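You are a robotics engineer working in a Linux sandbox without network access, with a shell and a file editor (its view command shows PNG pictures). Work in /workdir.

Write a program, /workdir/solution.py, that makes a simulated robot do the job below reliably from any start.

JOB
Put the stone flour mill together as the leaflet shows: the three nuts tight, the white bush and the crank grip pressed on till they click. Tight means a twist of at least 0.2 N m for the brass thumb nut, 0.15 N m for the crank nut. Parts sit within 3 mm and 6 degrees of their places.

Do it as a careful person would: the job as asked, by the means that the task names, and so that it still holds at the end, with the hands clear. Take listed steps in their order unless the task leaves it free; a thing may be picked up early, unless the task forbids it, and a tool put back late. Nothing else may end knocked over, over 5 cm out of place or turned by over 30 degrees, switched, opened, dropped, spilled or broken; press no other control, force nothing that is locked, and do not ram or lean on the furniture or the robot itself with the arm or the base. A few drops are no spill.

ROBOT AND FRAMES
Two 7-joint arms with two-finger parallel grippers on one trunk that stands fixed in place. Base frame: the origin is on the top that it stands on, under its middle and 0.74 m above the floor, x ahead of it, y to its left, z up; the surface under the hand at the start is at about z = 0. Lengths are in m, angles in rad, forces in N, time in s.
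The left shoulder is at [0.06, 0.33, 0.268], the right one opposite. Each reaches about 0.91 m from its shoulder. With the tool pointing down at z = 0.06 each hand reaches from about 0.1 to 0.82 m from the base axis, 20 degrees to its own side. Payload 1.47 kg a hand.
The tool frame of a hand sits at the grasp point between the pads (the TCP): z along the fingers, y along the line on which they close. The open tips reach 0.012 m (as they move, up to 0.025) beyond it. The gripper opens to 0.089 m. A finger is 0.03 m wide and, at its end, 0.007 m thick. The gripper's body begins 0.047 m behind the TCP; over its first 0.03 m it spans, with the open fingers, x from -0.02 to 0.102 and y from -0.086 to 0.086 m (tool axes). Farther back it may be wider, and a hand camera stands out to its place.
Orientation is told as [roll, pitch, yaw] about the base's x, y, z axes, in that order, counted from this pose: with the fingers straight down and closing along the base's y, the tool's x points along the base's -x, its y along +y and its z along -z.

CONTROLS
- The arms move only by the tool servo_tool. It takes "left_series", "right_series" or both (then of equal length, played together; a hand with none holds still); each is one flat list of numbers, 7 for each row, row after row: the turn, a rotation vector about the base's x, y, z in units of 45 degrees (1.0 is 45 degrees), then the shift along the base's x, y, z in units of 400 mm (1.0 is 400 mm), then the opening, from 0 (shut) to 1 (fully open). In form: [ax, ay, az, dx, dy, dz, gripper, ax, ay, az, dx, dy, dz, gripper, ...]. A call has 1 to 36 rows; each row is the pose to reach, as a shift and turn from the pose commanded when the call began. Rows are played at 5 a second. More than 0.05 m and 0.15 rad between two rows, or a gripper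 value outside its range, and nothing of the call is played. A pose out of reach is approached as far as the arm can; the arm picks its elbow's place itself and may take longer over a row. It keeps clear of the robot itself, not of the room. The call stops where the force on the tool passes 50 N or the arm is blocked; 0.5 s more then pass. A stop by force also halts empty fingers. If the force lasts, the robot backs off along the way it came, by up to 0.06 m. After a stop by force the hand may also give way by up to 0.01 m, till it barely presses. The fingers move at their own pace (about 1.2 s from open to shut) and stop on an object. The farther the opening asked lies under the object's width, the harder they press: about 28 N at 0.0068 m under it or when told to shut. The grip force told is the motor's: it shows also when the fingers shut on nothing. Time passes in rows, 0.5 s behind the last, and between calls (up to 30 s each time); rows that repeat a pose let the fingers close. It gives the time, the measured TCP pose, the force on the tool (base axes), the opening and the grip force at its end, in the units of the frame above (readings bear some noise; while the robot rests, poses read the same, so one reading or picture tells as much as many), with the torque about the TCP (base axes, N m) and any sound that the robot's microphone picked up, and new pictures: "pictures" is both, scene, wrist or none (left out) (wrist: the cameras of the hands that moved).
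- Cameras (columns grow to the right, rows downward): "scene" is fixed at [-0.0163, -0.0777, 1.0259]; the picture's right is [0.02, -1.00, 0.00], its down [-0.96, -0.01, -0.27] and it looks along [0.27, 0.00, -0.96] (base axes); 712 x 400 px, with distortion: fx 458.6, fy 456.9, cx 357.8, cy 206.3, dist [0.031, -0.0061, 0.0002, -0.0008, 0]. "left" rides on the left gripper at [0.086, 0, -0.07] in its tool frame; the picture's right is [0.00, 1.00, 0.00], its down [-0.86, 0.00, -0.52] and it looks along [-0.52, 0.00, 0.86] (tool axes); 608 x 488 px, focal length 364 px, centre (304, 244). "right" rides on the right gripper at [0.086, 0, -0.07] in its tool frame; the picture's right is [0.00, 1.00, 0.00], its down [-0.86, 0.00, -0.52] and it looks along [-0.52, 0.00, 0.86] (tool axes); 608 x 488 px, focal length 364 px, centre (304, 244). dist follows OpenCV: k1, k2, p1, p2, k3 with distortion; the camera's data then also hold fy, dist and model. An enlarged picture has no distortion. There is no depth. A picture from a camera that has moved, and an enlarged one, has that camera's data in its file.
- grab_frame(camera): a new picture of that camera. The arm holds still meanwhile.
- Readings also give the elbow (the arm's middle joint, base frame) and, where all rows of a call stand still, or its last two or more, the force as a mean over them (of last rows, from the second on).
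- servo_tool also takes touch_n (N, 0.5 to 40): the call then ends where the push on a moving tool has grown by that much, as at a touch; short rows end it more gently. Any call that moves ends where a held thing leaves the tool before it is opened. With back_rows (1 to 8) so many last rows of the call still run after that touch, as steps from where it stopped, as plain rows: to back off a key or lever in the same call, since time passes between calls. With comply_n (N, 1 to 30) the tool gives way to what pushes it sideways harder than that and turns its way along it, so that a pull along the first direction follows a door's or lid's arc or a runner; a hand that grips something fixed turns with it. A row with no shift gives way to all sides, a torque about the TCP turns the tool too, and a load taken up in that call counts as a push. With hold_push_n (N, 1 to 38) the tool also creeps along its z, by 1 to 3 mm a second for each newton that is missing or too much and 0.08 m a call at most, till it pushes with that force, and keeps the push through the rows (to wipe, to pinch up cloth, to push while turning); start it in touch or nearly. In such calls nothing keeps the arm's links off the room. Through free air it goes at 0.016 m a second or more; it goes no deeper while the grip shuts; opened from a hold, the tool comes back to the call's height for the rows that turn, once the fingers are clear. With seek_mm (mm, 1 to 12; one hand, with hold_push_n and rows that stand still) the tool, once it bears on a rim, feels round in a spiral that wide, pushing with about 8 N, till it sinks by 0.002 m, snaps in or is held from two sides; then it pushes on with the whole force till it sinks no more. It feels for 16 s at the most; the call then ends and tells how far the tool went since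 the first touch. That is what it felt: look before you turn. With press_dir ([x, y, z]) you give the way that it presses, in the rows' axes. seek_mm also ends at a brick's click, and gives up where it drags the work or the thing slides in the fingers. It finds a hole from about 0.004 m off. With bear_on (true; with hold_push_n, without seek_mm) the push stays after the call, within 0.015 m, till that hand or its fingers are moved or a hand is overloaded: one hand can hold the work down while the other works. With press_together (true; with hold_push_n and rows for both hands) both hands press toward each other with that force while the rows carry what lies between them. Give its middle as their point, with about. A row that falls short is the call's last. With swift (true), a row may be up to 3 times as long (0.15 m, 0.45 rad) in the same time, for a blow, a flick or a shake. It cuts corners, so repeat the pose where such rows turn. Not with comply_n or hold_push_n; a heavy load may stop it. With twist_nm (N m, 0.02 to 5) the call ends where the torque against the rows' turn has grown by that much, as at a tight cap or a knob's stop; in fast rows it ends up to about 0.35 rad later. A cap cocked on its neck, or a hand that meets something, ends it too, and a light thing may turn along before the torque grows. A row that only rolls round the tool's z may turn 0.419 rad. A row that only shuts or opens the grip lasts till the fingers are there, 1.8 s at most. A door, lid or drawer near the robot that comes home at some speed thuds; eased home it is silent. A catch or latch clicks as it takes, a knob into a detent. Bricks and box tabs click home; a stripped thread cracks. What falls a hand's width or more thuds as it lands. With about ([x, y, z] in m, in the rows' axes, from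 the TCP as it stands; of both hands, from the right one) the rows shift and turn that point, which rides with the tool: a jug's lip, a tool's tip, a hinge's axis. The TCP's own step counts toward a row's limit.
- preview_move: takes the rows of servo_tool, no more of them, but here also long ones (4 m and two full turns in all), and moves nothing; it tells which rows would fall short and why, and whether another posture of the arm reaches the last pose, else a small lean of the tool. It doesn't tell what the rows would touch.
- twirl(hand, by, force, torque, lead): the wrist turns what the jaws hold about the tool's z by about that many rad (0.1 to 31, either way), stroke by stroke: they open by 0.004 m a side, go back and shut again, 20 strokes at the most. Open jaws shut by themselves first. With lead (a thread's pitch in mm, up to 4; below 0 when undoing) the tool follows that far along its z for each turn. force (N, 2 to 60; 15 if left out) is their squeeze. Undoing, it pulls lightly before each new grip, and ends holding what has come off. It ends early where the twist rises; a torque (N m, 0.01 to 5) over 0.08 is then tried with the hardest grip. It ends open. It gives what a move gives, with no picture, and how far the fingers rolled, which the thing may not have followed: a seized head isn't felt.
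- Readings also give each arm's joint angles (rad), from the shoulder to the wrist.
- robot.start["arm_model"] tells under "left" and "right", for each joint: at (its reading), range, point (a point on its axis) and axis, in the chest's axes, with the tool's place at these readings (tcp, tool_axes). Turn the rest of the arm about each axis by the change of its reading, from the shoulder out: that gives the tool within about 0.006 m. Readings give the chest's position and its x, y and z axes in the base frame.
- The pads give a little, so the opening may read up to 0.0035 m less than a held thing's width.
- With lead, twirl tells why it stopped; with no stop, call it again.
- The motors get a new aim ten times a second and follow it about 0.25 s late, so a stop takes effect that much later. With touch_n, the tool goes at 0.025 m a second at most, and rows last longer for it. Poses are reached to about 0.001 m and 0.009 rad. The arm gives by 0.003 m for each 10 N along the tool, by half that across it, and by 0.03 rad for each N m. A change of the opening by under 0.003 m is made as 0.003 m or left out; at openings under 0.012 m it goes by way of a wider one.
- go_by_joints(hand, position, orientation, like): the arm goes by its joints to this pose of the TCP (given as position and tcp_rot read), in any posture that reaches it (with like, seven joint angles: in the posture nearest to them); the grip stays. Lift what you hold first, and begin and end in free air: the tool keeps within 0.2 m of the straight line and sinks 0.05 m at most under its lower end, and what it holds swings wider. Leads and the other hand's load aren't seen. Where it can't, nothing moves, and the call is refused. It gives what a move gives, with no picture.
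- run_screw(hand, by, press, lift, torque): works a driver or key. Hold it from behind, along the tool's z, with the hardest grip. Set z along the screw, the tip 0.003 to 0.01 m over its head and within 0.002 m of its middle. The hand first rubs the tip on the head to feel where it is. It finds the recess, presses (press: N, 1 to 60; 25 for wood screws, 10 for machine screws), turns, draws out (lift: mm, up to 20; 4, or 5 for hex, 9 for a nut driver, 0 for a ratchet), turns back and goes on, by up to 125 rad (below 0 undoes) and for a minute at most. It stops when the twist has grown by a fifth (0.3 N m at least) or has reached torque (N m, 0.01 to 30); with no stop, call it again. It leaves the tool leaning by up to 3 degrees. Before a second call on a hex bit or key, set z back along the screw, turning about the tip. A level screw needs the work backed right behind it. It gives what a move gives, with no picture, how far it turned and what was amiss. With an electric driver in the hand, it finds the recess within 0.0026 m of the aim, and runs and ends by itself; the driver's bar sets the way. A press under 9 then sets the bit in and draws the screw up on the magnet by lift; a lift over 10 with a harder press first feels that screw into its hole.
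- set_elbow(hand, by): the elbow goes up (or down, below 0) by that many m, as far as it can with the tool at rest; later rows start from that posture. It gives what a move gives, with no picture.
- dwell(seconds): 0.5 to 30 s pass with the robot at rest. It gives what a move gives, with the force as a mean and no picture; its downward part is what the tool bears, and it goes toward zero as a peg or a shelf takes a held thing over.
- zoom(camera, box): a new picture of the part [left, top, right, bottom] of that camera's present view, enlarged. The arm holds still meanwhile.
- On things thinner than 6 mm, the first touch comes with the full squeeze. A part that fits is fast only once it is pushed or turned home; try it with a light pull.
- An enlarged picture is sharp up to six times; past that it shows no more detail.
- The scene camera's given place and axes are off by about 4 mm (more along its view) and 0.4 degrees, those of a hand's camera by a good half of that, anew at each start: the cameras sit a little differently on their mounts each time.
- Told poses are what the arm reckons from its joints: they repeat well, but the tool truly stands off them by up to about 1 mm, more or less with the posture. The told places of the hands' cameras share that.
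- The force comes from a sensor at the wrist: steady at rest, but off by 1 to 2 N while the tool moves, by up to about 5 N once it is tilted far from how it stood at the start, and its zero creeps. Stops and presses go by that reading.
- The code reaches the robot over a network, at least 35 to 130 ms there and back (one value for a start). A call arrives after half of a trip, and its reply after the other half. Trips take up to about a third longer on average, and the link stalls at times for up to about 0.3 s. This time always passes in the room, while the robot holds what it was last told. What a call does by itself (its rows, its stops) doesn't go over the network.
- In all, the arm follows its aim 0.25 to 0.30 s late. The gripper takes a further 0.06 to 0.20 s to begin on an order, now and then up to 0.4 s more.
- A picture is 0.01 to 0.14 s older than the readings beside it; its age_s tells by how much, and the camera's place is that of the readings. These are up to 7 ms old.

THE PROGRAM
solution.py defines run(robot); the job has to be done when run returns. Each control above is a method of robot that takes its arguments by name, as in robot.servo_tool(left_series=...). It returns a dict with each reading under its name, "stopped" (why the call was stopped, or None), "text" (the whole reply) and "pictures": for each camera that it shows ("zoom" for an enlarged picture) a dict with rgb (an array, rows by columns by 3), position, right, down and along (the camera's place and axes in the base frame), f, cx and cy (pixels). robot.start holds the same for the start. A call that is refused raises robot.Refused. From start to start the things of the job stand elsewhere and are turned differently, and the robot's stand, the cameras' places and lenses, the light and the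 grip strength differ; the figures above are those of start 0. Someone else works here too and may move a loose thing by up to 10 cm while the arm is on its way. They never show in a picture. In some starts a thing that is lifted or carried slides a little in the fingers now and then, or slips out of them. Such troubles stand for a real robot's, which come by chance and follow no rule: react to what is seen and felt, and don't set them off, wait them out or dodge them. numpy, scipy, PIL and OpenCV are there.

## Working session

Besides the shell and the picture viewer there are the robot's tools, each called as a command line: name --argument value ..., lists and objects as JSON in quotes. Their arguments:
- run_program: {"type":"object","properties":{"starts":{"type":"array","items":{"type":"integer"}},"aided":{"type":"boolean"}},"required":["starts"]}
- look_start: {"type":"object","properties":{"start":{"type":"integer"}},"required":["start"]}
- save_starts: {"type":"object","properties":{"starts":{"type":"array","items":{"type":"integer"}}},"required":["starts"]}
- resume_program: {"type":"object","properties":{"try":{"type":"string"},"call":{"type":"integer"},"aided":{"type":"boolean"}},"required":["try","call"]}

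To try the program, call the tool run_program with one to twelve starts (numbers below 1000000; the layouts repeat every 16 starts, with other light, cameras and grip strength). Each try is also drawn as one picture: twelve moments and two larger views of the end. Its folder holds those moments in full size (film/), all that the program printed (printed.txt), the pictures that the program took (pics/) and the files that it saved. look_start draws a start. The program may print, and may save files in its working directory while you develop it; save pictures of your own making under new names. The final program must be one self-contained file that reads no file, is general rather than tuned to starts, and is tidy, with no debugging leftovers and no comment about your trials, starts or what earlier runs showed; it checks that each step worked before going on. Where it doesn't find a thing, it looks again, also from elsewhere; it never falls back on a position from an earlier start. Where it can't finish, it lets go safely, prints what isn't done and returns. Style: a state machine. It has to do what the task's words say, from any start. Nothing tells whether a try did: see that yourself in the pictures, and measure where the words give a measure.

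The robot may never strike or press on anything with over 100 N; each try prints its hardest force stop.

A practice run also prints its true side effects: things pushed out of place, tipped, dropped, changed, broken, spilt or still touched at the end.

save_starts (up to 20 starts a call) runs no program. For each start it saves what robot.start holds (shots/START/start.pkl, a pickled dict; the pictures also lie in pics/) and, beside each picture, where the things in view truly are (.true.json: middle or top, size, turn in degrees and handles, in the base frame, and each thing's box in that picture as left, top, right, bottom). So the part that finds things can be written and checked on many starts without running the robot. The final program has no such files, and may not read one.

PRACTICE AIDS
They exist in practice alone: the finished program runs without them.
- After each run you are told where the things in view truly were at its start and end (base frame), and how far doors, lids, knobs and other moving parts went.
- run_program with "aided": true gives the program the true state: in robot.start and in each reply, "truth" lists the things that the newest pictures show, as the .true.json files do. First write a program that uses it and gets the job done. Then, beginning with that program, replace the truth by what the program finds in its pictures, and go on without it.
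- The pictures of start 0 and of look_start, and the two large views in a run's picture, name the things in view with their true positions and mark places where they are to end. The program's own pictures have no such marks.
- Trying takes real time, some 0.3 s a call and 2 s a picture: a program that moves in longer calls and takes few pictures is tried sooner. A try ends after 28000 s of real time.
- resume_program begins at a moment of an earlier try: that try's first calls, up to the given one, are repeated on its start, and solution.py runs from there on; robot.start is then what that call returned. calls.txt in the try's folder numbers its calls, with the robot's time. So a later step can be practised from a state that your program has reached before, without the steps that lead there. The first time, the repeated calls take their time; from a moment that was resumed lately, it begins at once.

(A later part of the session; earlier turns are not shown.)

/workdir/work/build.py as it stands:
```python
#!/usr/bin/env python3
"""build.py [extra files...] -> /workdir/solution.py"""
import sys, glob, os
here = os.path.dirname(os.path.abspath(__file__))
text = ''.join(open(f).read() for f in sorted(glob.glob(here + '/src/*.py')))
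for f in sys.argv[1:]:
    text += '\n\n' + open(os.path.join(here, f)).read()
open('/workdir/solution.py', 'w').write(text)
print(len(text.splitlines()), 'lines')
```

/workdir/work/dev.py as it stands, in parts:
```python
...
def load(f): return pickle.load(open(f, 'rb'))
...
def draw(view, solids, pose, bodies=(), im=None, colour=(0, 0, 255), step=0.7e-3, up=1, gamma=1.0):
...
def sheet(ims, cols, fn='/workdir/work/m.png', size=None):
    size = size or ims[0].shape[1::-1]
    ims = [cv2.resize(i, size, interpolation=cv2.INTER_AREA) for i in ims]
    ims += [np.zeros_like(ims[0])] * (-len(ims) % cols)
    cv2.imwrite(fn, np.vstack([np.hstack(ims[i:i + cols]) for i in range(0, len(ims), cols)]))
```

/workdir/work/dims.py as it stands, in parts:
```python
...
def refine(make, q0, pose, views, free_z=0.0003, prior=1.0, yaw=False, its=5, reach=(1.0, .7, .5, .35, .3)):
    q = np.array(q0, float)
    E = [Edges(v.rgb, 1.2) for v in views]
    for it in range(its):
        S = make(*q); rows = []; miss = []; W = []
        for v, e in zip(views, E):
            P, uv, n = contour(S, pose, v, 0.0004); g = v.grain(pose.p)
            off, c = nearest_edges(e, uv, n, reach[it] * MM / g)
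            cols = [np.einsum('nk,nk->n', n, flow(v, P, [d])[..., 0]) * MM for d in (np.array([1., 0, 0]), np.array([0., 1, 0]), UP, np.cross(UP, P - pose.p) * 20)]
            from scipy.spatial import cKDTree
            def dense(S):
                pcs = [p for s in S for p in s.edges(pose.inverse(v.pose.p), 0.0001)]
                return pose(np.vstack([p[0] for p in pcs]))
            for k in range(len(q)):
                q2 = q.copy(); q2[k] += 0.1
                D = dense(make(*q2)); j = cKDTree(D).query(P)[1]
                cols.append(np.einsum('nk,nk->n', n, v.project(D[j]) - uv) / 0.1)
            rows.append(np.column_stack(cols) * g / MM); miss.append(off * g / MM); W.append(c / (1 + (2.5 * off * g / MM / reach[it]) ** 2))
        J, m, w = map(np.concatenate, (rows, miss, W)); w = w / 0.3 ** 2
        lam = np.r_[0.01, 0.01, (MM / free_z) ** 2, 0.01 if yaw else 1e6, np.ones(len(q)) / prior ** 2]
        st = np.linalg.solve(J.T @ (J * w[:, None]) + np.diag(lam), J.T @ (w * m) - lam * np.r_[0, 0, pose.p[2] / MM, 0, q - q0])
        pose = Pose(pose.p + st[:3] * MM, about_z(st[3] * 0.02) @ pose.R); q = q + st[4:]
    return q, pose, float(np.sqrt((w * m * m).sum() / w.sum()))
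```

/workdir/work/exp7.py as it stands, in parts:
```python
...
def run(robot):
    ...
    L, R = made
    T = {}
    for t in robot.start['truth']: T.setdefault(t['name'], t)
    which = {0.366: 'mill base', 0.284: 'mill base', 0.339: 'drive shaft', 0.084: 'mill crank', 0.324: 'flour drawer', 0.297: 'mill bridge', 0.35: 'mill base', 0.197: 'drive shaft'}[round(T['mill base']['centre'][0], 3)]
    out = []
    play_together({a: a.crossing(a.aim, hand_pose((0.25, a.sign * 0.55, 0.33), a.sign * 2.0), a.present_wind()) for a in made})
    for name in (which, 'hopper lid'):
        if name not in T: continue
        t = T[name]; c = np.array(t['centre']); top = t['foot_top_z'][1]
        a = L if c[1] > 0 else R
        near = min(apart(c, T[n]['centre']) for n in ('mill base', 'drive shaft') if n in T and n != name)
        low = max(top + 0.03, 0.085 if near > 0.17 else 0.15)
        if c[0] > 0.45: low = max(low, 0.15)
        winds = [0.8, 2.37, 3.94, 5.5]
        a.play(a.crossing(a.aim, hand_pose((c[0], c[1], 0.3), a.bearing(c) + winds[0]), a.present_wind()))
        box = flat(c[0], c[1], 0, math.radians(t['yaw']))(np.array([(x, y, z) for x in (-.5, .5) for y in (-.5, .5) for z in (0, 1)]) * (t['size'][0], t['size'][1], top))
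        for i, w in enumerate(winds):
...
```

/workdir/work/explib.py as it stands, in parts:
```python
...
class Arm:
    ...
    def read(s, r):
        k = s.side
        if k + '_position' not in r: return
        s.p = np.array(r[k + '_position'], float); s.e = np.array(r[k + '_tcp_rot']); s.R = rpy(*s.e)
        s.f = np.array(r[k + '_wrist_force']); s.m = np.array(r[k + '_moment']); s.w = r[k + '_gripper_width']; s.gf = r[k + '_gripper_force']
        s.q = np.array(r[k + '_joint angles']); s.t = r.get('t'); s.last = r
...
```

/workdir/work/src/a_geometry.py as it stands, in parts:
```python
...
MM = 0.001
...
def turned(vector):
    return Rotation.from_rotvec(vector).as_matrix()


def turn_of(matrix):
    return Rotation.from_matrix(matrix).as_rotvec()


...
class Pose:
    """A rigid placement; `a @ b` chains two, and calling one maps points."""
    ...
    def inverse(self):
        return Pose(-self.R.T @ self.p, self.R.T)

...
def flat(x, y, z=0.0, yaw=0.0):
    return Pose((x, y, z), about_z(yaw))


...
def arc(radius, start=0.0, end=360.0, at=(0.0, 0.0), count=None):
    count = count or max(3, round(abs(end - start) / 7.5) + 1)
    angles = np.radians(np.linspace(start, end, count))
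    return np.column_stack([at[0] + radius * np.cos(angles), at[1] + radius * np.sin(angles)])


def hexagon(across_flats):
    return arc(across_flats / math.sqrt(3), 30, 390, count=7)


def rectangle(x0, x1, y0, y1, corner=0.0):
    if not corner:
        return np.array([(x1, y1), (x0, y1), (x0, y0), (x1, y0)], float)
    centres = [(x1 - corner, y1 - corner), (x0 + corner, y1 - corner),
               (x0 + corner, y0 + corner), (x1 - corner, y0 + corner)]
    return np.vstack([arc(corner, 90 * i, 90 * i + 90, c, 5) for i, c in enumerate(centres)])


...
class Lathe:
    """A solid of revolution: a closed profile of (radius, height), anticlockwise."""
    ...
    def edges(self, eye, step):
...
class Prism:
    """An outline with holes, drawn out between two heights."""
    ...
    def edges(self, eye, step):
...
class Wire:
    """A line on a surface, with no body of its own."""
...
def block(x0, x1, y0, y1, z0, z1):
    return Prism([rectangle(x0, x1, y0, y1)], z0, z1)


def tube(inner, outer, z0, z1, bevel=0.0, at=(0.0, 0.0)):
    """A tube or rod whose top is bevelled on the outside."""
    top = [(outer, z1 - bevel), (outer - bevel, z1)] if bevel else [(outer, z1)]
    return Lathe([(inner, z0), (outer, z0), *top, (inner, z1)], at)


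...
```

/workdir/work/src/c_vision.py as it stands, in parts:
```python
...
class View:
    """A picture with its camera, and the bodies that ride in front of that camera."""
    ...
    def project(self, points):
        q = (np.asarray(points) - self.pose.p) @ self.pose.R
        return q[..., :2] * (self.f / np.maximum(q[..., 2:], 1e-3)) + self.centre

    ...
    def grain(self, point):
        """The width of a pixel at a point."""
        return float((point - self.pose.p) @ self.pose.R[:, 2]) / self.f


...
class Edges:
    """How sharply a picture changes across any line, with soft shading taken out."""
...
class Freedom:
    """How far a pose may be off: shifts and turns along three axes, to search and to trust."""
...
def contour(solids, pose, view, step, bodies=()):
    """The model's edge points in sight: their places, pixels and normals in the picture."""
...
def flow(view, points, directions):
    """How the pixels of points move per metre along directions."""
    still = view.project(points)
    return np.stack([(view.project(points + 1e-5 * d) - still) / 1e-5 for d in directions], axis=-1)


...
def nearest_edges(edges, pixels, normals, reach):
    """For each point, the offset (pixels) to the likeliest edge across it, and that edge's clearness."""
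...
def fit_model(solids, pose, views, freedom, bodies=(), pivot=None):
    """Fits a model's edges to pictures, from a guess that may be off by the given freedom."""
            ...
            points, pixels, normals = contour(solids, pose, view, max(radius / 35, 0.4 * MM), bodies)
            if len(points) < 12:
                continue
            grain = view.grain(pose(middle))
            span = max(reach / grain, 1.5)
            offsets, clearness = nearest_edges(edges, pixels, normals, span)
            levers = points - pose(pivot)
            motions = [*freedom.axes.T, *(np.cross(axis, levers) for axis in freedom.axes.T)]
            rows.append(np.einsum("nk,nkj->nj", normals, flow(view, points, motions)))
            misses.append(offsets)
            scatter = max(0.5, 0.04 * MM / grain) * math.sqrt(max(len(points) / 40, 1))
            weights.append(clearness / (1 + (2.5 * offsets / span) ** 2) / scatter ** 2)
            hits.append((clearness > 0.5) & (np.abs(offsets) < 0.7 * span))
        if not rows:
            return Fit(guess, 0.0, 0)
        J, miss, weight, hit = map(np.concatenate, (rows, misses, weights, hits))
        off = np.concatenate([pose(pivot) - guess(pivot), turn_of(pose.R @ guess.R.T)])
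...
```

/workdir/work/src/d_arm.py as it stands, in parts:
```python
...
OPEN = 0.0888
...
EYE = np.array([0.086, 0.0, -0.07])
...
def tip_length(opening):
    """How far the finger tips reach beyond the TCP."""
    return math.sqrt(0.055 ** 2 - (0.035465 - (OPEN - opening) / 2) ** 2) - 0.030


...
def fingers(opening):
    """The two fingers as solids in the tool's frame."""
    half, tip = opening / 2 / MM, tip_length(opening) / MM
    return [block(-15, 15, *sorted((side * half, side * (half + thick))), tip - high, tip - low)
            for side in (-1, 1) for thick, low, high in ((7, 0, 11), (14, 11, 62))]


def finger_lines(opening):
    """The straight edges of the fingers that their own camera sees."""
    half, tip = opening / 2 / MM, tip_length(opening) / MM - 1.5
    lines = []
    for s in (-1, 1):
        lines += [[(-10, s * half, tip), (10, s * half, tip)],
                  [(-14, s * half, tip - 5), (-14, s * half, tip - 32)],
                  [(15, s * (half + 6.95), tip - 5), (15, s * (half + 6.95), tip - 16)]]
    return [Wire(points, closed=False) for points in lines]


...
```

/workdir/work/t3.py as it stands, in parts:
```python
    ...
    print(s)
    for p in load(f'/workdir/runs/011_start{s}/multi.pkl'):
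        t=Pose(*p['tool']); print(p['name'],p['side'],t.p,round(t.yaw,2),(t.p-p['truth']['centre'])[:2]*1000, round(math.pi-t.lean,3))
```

```bash
cd /workdir/work
cat > bundle.py <<'E'
from dev import *
from scipy.spatial import cKDTree
def rundir(s): return f'/workdir/runs/010_start{s}' if s < 8 else f'/workdir/runs/011_start{s}'
def finger_corr(pic, lines=None):
    v = View(pic); tool = Pose(*pic['tool'])
    f = fit_model(lines or finger_lines(OPEN), tool, [v], Freedom((.007,) * 3, (.003,) * 3 + (.003,) * 3, axes=tool.R), pivot=EYE)
    return v.pose.inverse @ tool @ f.pose.inverse @ v.pose
def group(s, name):
    pics = [p for p in load(rundir(s) + '/multi.pkl') if p['name'] == name]
    side = pics[0]['side']
    first = [p for p in load(rundir(s) + '/survey.pkl') if p['side'] == side][0]
    t = pics[0]['truth']
    return dict(s=s, pics=pics, corr=finger_corr(first), first=first, pose=flat(*t['centre'][:2], t['foot_top_z'][0], math.radians(t['yaw'])), truth=t)
def views_of(g): return [View(p, g['corr'], [(fingers(p['w']), Pose(*p['tool']))]) for p in g['pics']]
def bundle(make, q0, groups, reach=(1.2, .8, .6, .4, .3, .3), cam=(2, 4), prior=1.0, z=1.0, yaw=False, tilt=3, step=0.0006, extra=lambda g: ()):
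    q0 = np.array(q0, float); q = q0.copy(); nq = len(q)
    for g in groups:
        g.setdefault('E', [Edges(View(p).rgb, 1.2) for p in g['pics']]); g['acc'] = np.zeros(12)
    for rc in reach:
        S = make(*q); Sk = [make(*(q + 0.1 * np.eye(nq)[k])) for k in range(nq)]
        N = nq + 12 * len(groups); A = np.zeros((N, N)); b = np.zeros(N); ss = sw = 0
        lam = np.zeros(N); acc = np.zeros(N); lam[:nq] = 1 / prior ** 2; acc[:nq] = q - q0
        for gi, g in enumerate(groups):
            pose = g['pose']; o = nq + 12 * gi
            lam[o:o + 12] = 1 / np.array([10, 10, z, tilt, tilt, 50 if yaw else 1e-3] + [cam[0]] * 3 + [cam[1]] * 3) ** 2; acc[o:o + 12] = g['acc']
            for v, e in zip(views_of(g), g['E']):
                P, uv, n = contour(S, pose, v, step, extra(g)); gr = v.grain(pose.p)
                if len(P) < 10: continue
                off, c = nearest_edges(e, uv, n, max(rc * MM / gr, 1.5))
                J = np.zeros((len(P), N))
                dirs = [*np.eye(3), *(np.cross(a, P - pose.p) for a in np.eye(3)), *(-v.pose.R.T), *(-np.cross(a, P - v.pose.p) for a in v.pose.R.T)]
                J[:, o:o + 12] = np.einsum('nk,nkj->nj', n, flow(v, P, dirs)) * MM
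                eye = pose.inverse(v.pose.p)
                for k in range(nq):
                    D = pose(np.vstack([p[0] for s in Sk[k] for p in s.edges(eye, 0.00015)])); j = cKDTree(D).query(P)[1]
                    J[:, k] = np.einsum('nk,nk->n', n, v.project(D[j]) - uv) / 0.1
                J *= gr / MM; m = off * gr / MM; w = c / (1 + (2.5 * m / rc) ** 2) / 0.4 ** 2
                A += J.T @ (J * w[:, None]); b += J.T @ (w * m); ss += (w * m * m).sum(); sw += w.sum()
        st = np.linalg.solve(A + np.diag(lam), b - lam * acc); q = q + st[:nq]
        for gi, g in enumerate(groups):
            d = st[nq + 12 * gi:][:12]; g['acc'] += d
            g['pose'] = Pose(g['pose'].p + d[:3] * MM, turned(d[3:6] * MM) @ g['pose'].R)
            g['corr'] = g['corr'] @ Pose(d[6:9] * MM, turned(d[9:] * MM))
    return q, math.sqrt(ss / sw)
def seed(make, q0, g, yaw=False):
    g['pose'] = fit_model(make(*q0), g['pose'], views_of(g), Freedom((.003, .003, 0), (.003, .003, 0, 0, 0, .05 if yaw else 0))).pose
E
cat > t4.py <<'E'
from bundle import *
make = lambda R, H, c, r, ci, zf: [Lathe([(r, 0), (26, 0), (26, zf), (R, zf), (R, H - c), (R - c, H), (r + ci, H), (r, H - ci)])]
q0 = [29.6, 14, 1, 9.4, 1, 5.4]
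G = [group(s, 'hopper lid') for s in (8, 9, 10, 12, 13, 14, 15)]
C0 = [g['corr'] for g in G]
for g in G: seed(make, q0, g)
print(bundle(make, q0, G))
for g, c0 in zip(G, C0):
    # where does the TCP-area point move, in tool axes
    v0, v1 = View(g['first'], c0), View(g['first'], g['corr']); tool = Pose(*g['first']['tool'])
    D = tool.inverse @ v1.pose @ v0.pose.inverse @ tool
    print(g['s'], g['pics'][0]['side'], 'pose-truth', (g['pose'].p - (*g['truth']['centre'][:2], 0)) * 1000, 'tilt', g['acc'][3:5], 'shift@pads', (D((0, 0, .01)) - (0, 0, .01)) * 1000, 'rot', turn_of(D.R) * 1000, 'low', round(min(p['tool'][0][2] for p in g['pics']), 3))
E
time python3 t4.py
```

```text
(array([29.603, 13.717,  0.753,  9.385,  0.782,  5.934]), 0.13539855882599638)
8 left pose-truth [-1.223  0.562  0.221] tilt [-5.616  4.655] shift@pads [-0.055 -0.166  0.716] rot [-0.368  1.122  0.585] low 0.149
9 left pose-truth [0.161 0.217 0.287] tilt [1.347 0.697] shift@pads [-0.353  0.381  1.351] rot [ 0.715  1.732 -0.3  ] low 0.15
10 right pose-truth [-0.328  0.366 -0.091] tilt [ 5.309 -3.868] shift@pads [0.163 0.323 0.395] rot [ 0.974 -2.325 -0.127] low 0.126
12 right pose-truth [0.029 0.161 0.142] tilt [ 5.534 -2.788] shift@pads [-0.773  0.091  0.73 ] rot [ 0.233  3.063 -0.193] low 0.084
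13 left pose-truth [ 0.317 -0.126  0.196] tilt [-6.014 -1.231] shift@pads [ 0.177 -0.271  0.592] rot [ 1.444 -1.76   0.26 ] low 0.15
14 right pose-truth [ 1.135 -0.051  0.08 ] tilt [ 1.101 -2.755] shift@pads [-0.122 -0.048  0.709] rot [-1.019  1.637  0.122] low 0.085
15 right pose-truth [ 0.04  -0.817  0.319] tilt [ 3.852 -0.544] shift@pads [-0.347  0.118  0.397] rot [ 1.844  0.429 -0.775] low 0.085
real	0m8.808s
user	0m14.397s
sys	0m0.566s
```

```bash
cd /workdir/work; python3 - <<'E'
p='src/d_arm.py'
s=open(p).read()
s=s.replace("tip_length(opening) / MM - 1.5","tip_length(opening) / MM - 0.8").replace("(-14, s * half, tip - 5), (-14, s * half, tip - 32)","(-14.2, s * half, tip - 5), (-14.2, s * half, tip - 32)").replace("(15, s * (half + 6.95), tip - 5), (15, s * (half + 6.95), tip - 16)","(14.8, s * (half + 6.95), tip - 5), (14.8, s * (half + 6.95), tip - 16)")
open(p,'w').write(s)
E
cat > t5.py <<'E'
from bundle import *
g=group(8,'mill base'); g2=group(9,'mill base')
ims=[(255*(p['rgb'][:,:,::-1]/255.)**0.6).astype(np.uint8) for p in [g['pics'][i] for i in (1,2,5,6)]+[g2['pics'][i] for i in (3,7)]]
sheet(ims,3)
E
python3 t5.py
```

```text
(no output)
```

View /workdir/work/m.png

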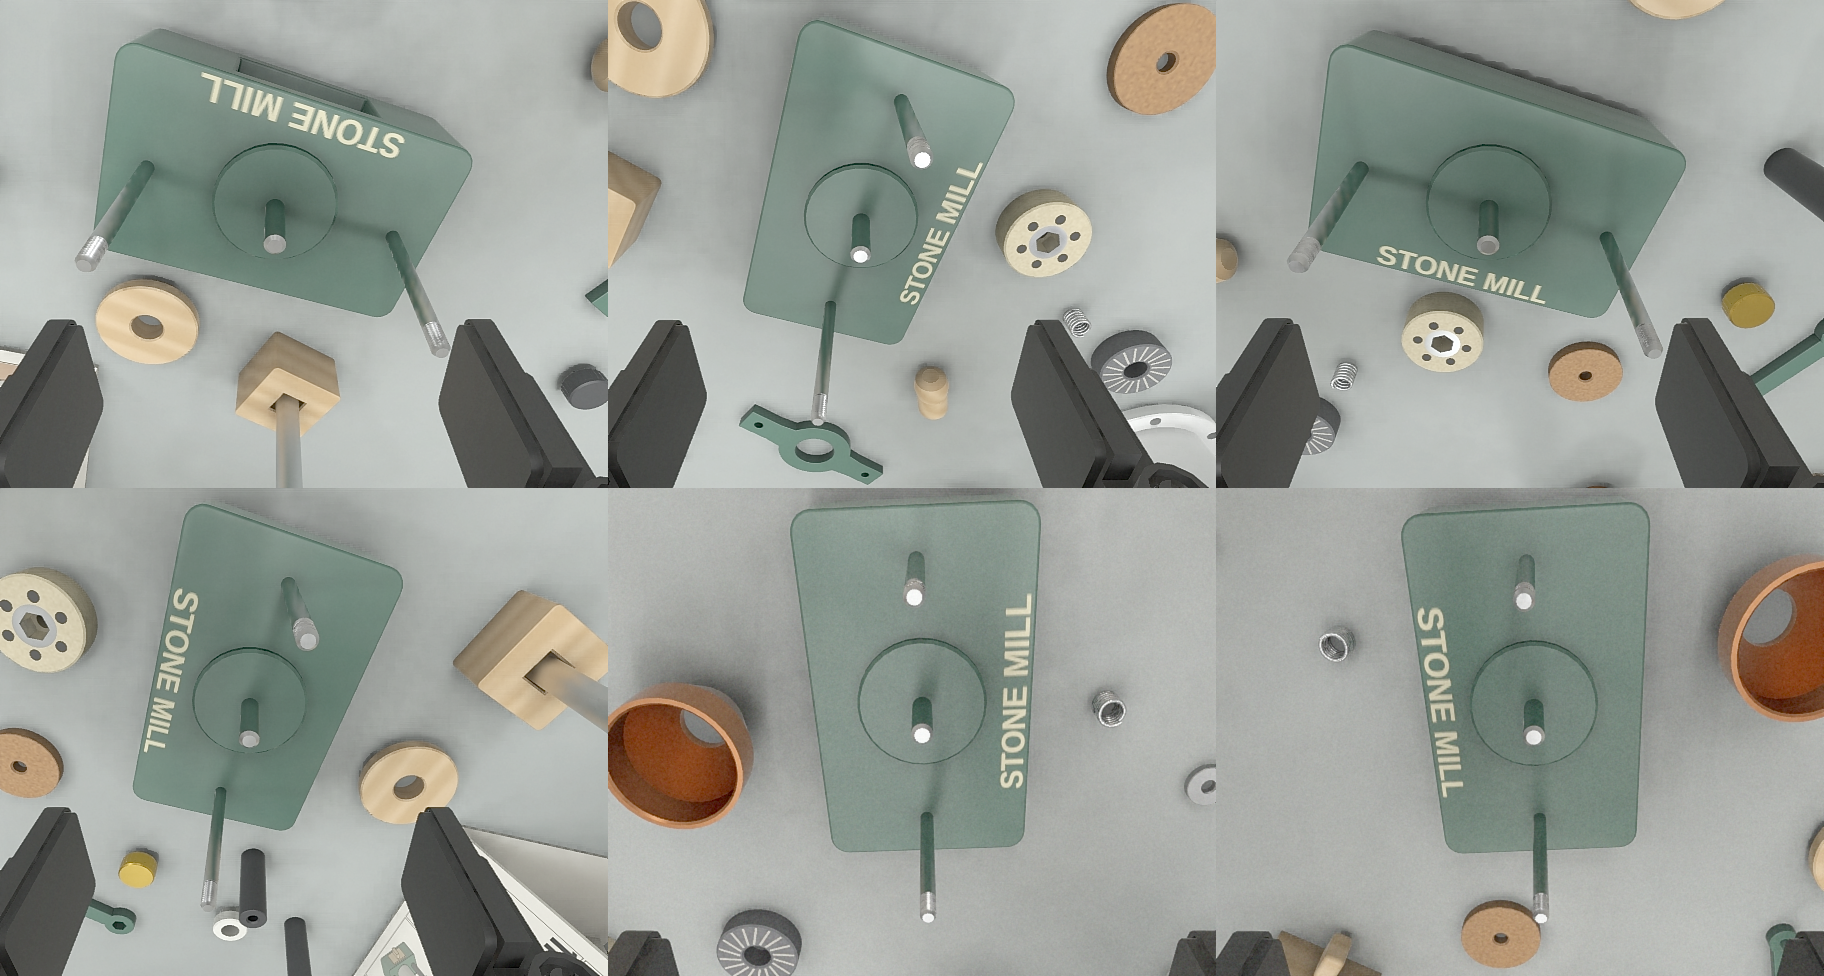

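```bash
cd /workdir/work; cat > t5.py <<'E'
from bundle import *
def make(a,b,H,c,cr,Rb,Hb,rs,Hs,cs,xs,Ht,ct,rt,ow,o0,o1):
    return [Prism([rectangle(-a,a,-b,b,cr)],0,H-c), Prism([rectangle(-a+c,a-c,-b+c,b-c,cr-c)],H-c,H), tube(0,Rb,H,Hb,0.5), tube(0,rs,Hb,Hs,cs),
            tube(0,rt,H,Ht,ct,(xs,0)), tube(0,rt,H,Ht,ct,(-xs,0)), Wire([(-ow,-b-.02,o0),(ow,-b-.02,o0),(ow,-b-.02,o1),(-ow,-b-.02,o1)])]
q0=[72,45,46,0.8,8,26,49,3.75,80,0.8,54.4,119,0.8,3,30,4,34]
G=[group(8,'mill base'),group(9,'mill base')]
for g in G: seed(make,q0,g,True)
q,r=bundle(make,q0,G,reach=(3,2,1.5,1,.7,.5,.4),yaw=True,prior=2,cam=(.3,2),z=.3,step=0.001)
print(dict(zip('a,b,H,c,cr,Rb,Hb,rs,Hs,cs,xs,Ht,ct,rt,ow,o0,o1'.split(','),q.round(2))),r)
for g in G: print(g['pose'].p, g['acc'])
V=views_of(G[0]); V2=views_of(G[1])
sheet([draw(V[1],make(*q),G[0]['pose'],gamma=.6,up=2,step=.0015)[:780,100:1100],draw(V2[1],make(*q),G[1]['pose'],gamma=.6,up=2,step=.0015)[:780,100:1100]],2)
E
time python3 t5.py
```

```text
{'a': np.float64(71.96), 'b': np.float64(45.06), 'H': np.float64(45.38), 'c': np.float64(0.98), 'cr': np.float64(8.05), 'Rb': np.float64(25.95), 'Hb': np.float64(48.15), 'rs': np.float64(3.72), 'Hs': np.float64(79.36), 'cs': np.float64(0.77), 'xs': np.float64(53.96), 'Ht': np.float64(117.97), 'ct': np.float64(0.81), 'rt': np.float64(2.88), 'ow': np.float64(29.77), 'o0': np.float64(2.7), 'o1': np.float64(38.85)} 0.223638154596239
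[0.365 0.173 0.   ] [ 0.037 -0.099  0.456  4.466 -4.904  1.662 -0.263 -0.288  0.184  0.86   0.682 -1.152]
[0.284 0.123 0.   ] [-0.829  0.303  0.378 -0.395 -0.397  2.568  0.186  0.237  0.51   4.702  0.404  0.141]
real	0m13.248s
user	0m24.606s
sys	0m0.240s
```

View /workdir/work/m.png

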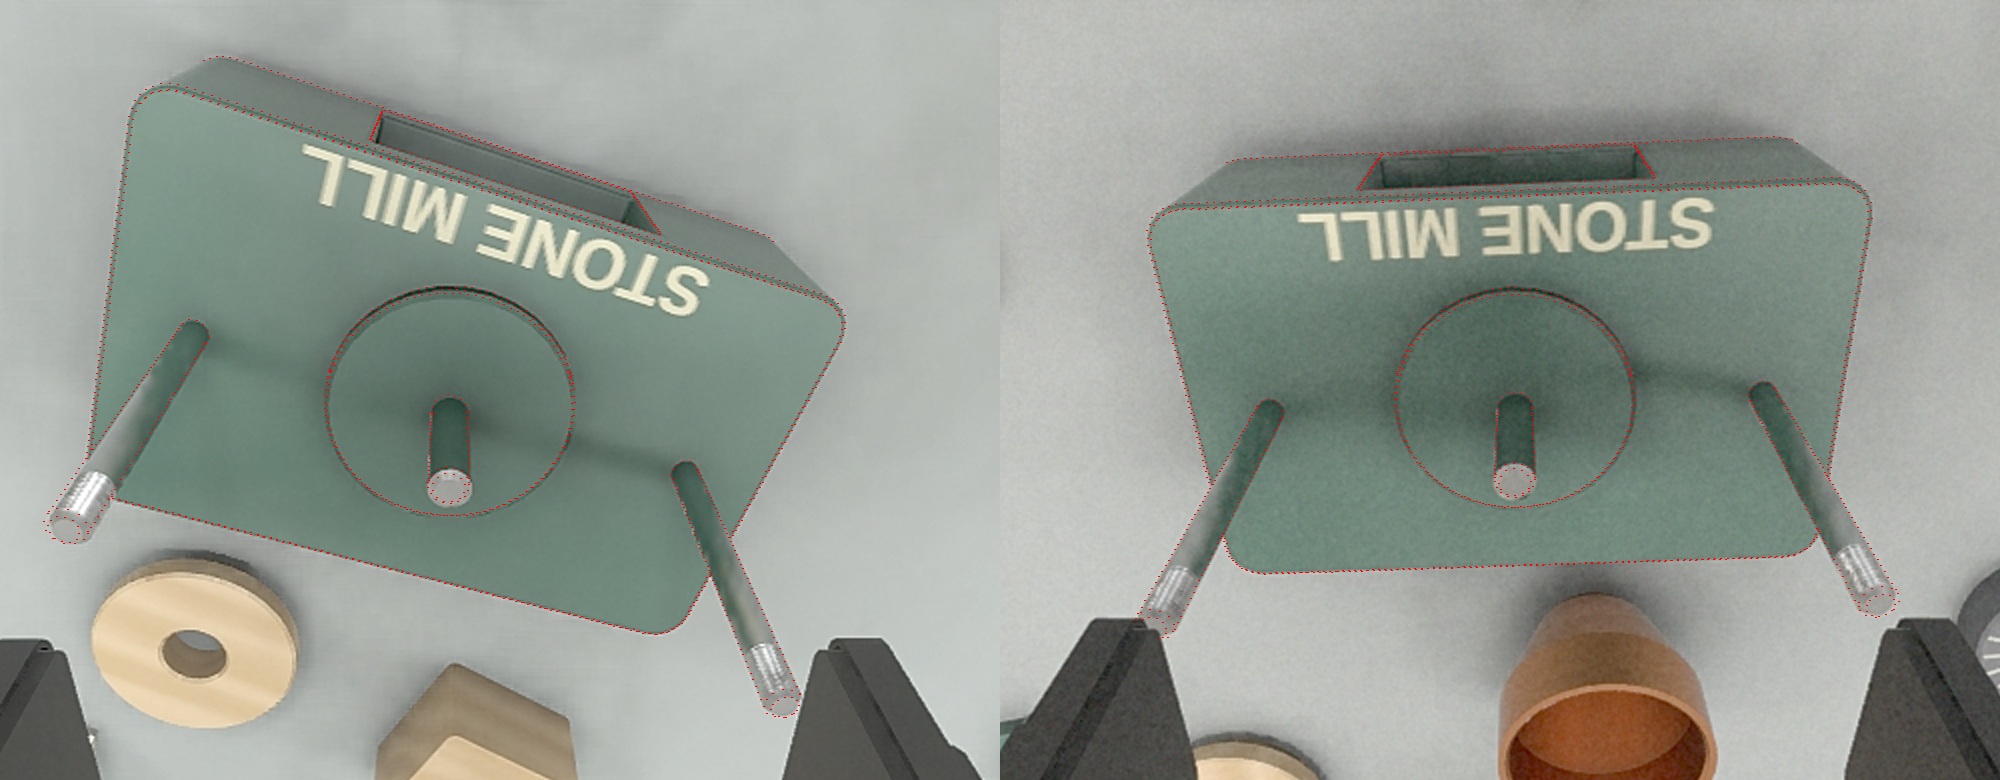

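```bash
cd /workdir/work; cat > t6.py <<'E'
from bundle import *
ims=[]
for s,n,idx in ((12,'flour drawer',(1,2,5,6)),(11,'mill crank',(1,2,5,6)),(10,'drive shaft',(1,2,5,7))):
    g=group(s,n); ims+=[(255*(g['pics'][i]['rgb'][:,:,::-1]/255.)**0.7).astype(np.uint8) for i in idx]
sheet(ims,4,size=(486,390))
E
python3 t6.py
```

```text
(no output)
```

View /workdir/work/m.png

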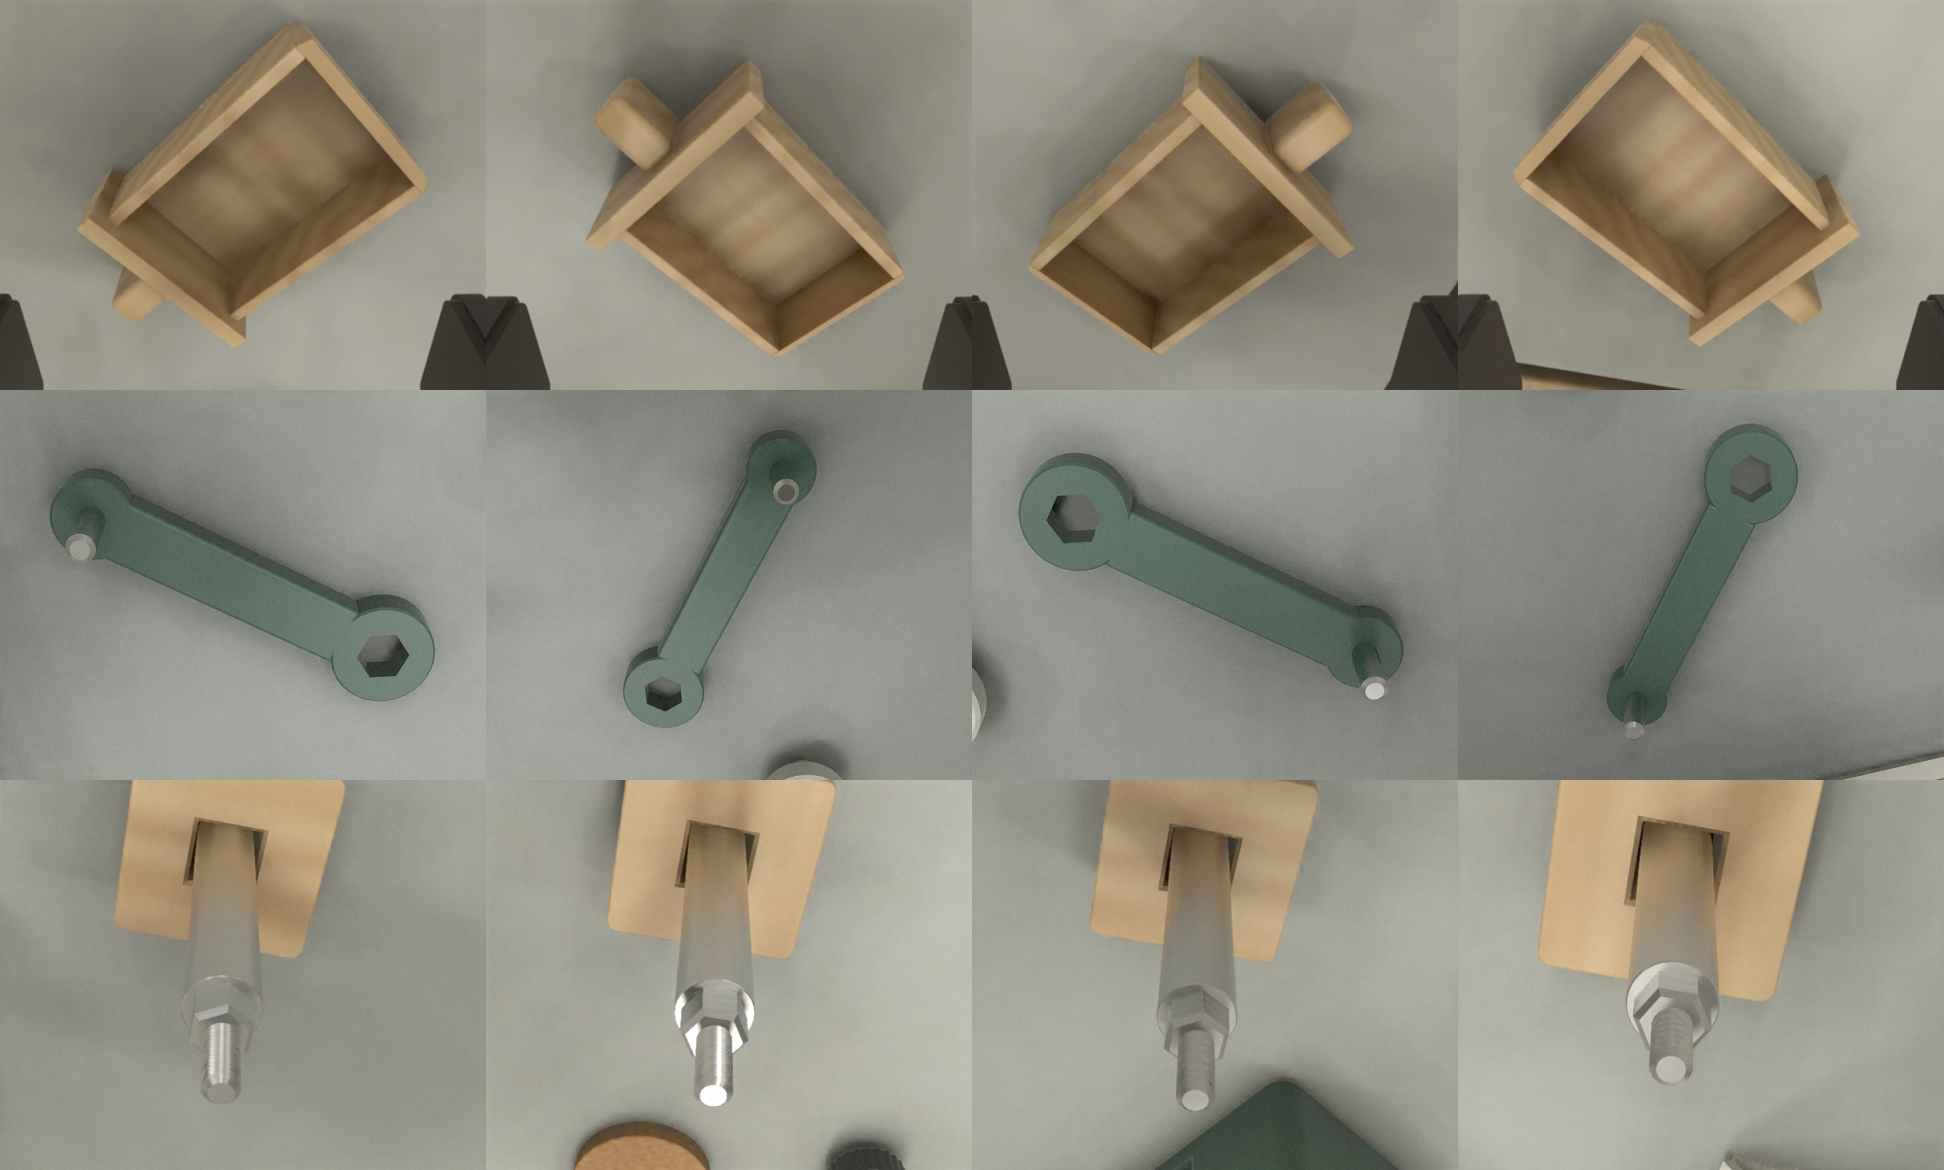

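```bash
cd /workdir/work; cat > t6.py <<'E'
from bundle import *
ims=[]
def show(names,q,r): print({k:float(v) for k,v in zip(names.split(','),q.round(2))},round(r,3))
def drawer(bw,t,bh,fl,back,p0,p1,pw,ph,hw,hy,h0,h1):
    return [Prism([rectangle(-bw,bw,p1,back),rectangle(-bw+t,bw-t,p1+.01,back-t)],0,bh), block(-bw+t,bw-t,p1,back-t,0,fl), block(-pw,pw,p0,p1,0,ph), Prism([rectangle(-hw,hw,hy,p0,2)],h0,h1)]
q0=[27,3.5,27,3,53,-31,-25,34,33,6,-53,6,26]
G=[group(12,'flour drawer')]; seed(drawer,q0,G[0],True)
q,r=bundle(drawer,q0,G,reach=(4,3,2,1.5,1,.7,.5),yaw=True,prior=3,cam=(.3,2),z=.3,step=0.001); show('bw,t,bh,fl,back,p0,p1,pw,ph,hw,hy,h0,h1',q,r); print(G[0]['acc'])
V=views_of(G[0]); ims+=[draw(V[i],drawer(*q),G[0]['pose'],gamma=.7,step=.001) for i in (1,2)]
def crank(Rh,Re,L,w,H,af,rp,Hp,cp):
    a=math.degrees(math.asin(w/Rh)); b=math.degrees(math.asin(w/Re))
    return [Prism([np.vstack([arc(Rh,a,360-a,count=40),arc(Re,-180+b,180-b,(L,0),count=34)]),hexagon(af)],0,H), tube(0,rp,H,Hp,cp,(L,0))]
q0=[12.3,8.8,71,6.75,8,10.7,3,26,0.8]
G=[group(11,'mill crank')]; G[0]['pose']=G[0]['pose']@Pose((-.0337,0,0)); seed(crank,q0,G[0],True)
q,r=bundle(crank,q0,G,reach=(2,1.5,1,.7,.5,.4,.3),yaw=True,prior=2,cam=(.3,2),z=.3); show('Rh,Re,L,w,H,af,rp,Hp,cp',q,r); print(G[0]['acc'])
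V=views_of(G[0]); ims+=[draw(V[i],crank(*q),G[0]['pose'],gamma=.7,step=.001) for i in (5,)]
def bridge(R,r,w,L,xs,rh,H,w2,x2):
    a=math.degrees(math.asin(w/R)); half=np.vstack([[(x2,-w),(L,-w2),(L,w2),(x2,w)],arc(R,a,180-a,count=24)])
    return [Prism([np.vstack([half,-half]),arc(r),arc(rh,at=(xs,0)),arc(rh,at=(-xs,0))],0,H)]
q0=[29.7,16.6,10.7,65,54,3.9,8,12.7,38]
G=[group(13,'mill bridge')]; seed(bridge,q0,G[0],True)
q,r=bundle(bridge,q0,G,reach=(2,1.5,1,.7,.5,.4,.3),yaw=True,prior=2,cam=(.3,2),z=.3,step=.001); show('R,r,w,L,xs,rh,H,w2,x2',q,r); print(G[0]['acc'])
V=views_of(G[0]); ims+=[draw(V[i],bridge(*q),G[0]['pose'],gamma=.7,step=.0015) for i in (2,)]
def shaft(R,zs,af,zh,af2,zh2,rt,H,c):
    return [tube(0,R,28,zs), Prism([hexagon(af)],zs,zh), Prism([hexagon(af2)],zh2-.02,zh2), tube(0,rt,zh2,H,c)]
q0=[7,93,10.3,99,8.3,101,3,114.5,1]
G=[group(10,'drive shaft'),group(15,'drive shaft')]
for g in G: seed(shaft,q0,g,True)
q,r=bundle(shaft,q0,G,reach=(2,1.5,1,.7,.5,.4,.3),yaw=True,prior=2,cam=(.3,2),z=.3,step=.0004); show('R,zs,af,zh,af2,zh2,rt,H,c',q,r); print(G[0]['acc'],G[1]['acc'])
V=views_of(G[0]); ims+=[draw(V[i],shaft(*q),G[0]['pose'],gamma=1,step=.0007) for i in (2,7)]
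sheet(ims,3)
E
time python3 t6.py
```

```text
{'bw': 27.3, 't': 3.08, 'bh': 27.12, 'fl': 3.14, 'back': 55.18, 'p0': -27.74, 'p1': -22.0, 'pw': 33.43, 'ph': 32.29, 'hw': 5.78, 'hy': -49.65, 'h0': 5.96, 'h1': 25.09} 0.204
[  3.006  -1.591   0.335 -10.096  -0.101   5.44    0.171  -0.229   0.29   -1.559  -1.508  -1.758]
{'Rh': 11.83, 'Re': 8.95, 'L': 71.75, 'w': 6.67, 'H': 7.61, 'af': 10.5, 'rp': 2.91, 'Hp': 24.35, 'cp': 0.37} 0.123
[-0.741 -0.163 -0.085 -5.186  5.541  1.434 -0.336  0.072 -0.05   2.474  0.369  2.126]
{'R': 29.86, 'r': 16.52, 'w': 10.95, 'L': 65.52, 'xs': 54.08, 'rh': 3.79, 'H': 6.93, 'w2': 12.11, 'x2': 45.56} 0.167
[ 0.093 -0.635 -0.266  2.253  1.961 -0.797 -0.17   0.175 -0.206  1.955 -2.112 -0.541]
{'R': 6.96, 'zs': 93.86, 'af': 10.06, 'zh': 100.03, 'af2': 8.45, 'zh2': 101.63, 'rt': 3.0, 'H': 115.6, 'c': 0.99} 0.121
[-1.085  0.18  -0.473  1.205  6.97   3.047 -0.183  0.433 -0.42   1.15   1.341  1.531] [-0.016 -0.083 -0.577 -0.374  0.962 16.286  0.358  0.349 -0.521 -0.207 -2.747 -3.355]
real	0m11.338s
user	0m13.952s
sys	0m0.245s
```

View /workdir/work/m.png

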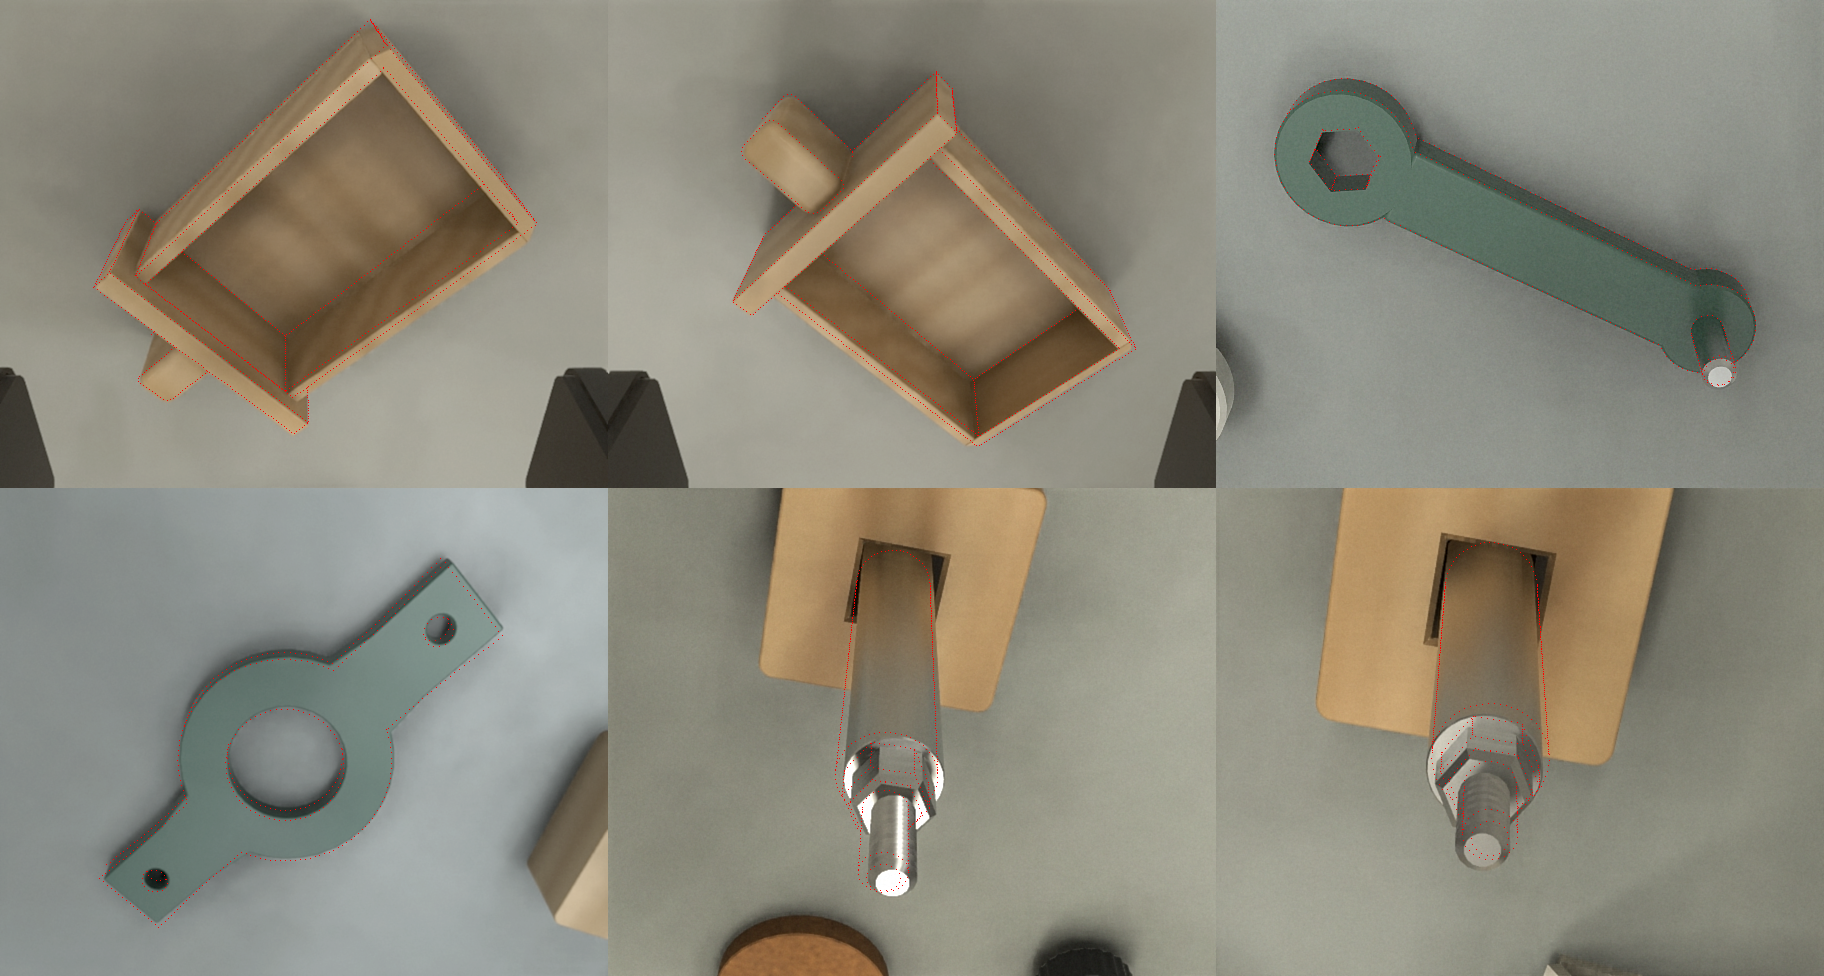

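```bash
cd /workdir/work; cat > t7.py <<'E'
from bundle import *
def show(names,q,r): print({k:float(v) for k,v in zip(names.split(','),q.round(2))},round(r,3))
def shaft(R,zs,af,zh,af2,zh2,rt,H,c):
    return [tube(0,R,28,zs), Prism([hexagon(af)],zs,zh), Prism([hexagon(af2)],zh2-.02,zh2), tube(0,rt,zh2,H,c)]
q0=[7,93,10.1,99,8.45,100.7,3,114.6,1]
G=[group(10,'drive shaft'),group(15,'drive shaft')]
for g in G:
    print(g['truth'])
    V=views_of(g)
    for v in V:
        f=fit_model(shaft(*q0),g['pose'],[v],Freedom((.004,.004,0),(.003,.003,0,0.01,0.01,.05)),pivot=np.array([0,0,.1]))
        print((f.pose((0,0,.1))-g['pose']((0,0,.1)))*1000,turn_of(f.pose.R@g['pose'].R.T)*1000,round(f.share,2),f.count)
    g['pose']=fit_model(shaft(*q0),g['pose'],V[::-1],Freedom((.004,.004,0),(.003,.003,0,0.01,0.01,.05)),pivot=np.array([0,0,.1])).pose
q,r=bundle(shaft,q0,G,reach=(1,.7,.5,.4,.3),yaw=True,prior=1,cam=(.5,2),z=.3,step=.0004,tilt=20); show('R,zs,af,zh,af2,zh2,rt,H,c',q,r); print(G[0]['acc'],G[1]['acc'])
ims=[]
for g,idx in zip(G,((0,2,7),(0,3,5))):
    V=views_of(g); ims+=[draw(V[i],shaft(*q),g['pose'],gamma=1,step=.0007)[:,150:450] for i in idx]
sheet(ims,6)
E
time python3 t7.py
```

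```text
{'name': 'drive shaft', 'centre': [0.498, 0.099, 0.062], 'size': [0.014, 0.014, 0.114], 'yaw': -83.0, 'tilt': 0, 'foot_top_z': [0.005, 0.12]}
[-0.686 -0.426 -0.   ] [-1.257 -1.838 -6.904] 0.83 301
[-1.723 -0.289 -0.   ] [-2.17   1.141 10.858] 0.7 299
[-2.214 -0.052 -0.   ] [ 0.66  -0.836 -6.45 ] 0.82 298
[-1.994  0.65  -0.   ] [-2.892 -2.463 -4.201] 0.93 302
[-3.15  -0.688 -0.   ] [  2.202   0.558 -13.712] 0.89 299
[-2.805 -0.472 -0.   ] [1.326 4.187 2.598] 0.88 298
[-1.613 -1.535 -0.   ] [-2.753  2.611 -4.976] 0.83 296
[-1.444 -2.032 -0.   ] [ 0.414  3.006 -4.674] 0.89 301
{'name': 'drive shaft', 'centre': [0.404, -0.045, 0.062], 'size': [0.014, 0.014, 0.114], 'yaw': -84.0, 'tilt': 0, 'foot_top_z': [0.005, 0.12]}
[-0.135  0.386 -0.   ] [2.143 4.418 9.265] 0.93 303
[ 0.104  0.117 -0.   ] [-2.343  5.448 16.452] 0.89 300
[ 0.133 -0.007 -0.   ] [-4.309  5.259  2.818] 0.89 300
[ 0.506  0.174 -0.   ] [-5.081 -2.252 -5.863] 0.94 298
[ 0.51   0.592 -0.   ] [ 0.555 -3.7    0.219] 0.88 302
[ 0.481  0.537 -0.   ] [ 1.977 -3.711  3.766] 0.87 301
[ 0.558  0.478 -0.   ] [ 2.431 -3.152  2.75 ] 0.88 300
[ 0.553  0.551 -0.   ] [ 4.221  3.491 -0.455] 0.87 301
{'R': 6.97, 'zs': 93.11, 'af': 10.03, 'zh': 99.2, 'af2': 8.34, 'zh2': 100.72, 'rt': 2.99, 'H': 114.7, 'c': 1.0} 0.119
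[-0.032  0.17  -0.092  1.195  0.433 -2.068  0.027 -0.069 -0.375 -0.302  0.166 -0.248] [ 0.151  0.188 -0.085  2.481 -2.186 15.971  0.163  0.159 -0.159  0.2   -1.385 -1.072]
real	0m3.210s
user	0m5.003s
sys	0m0.165s
```

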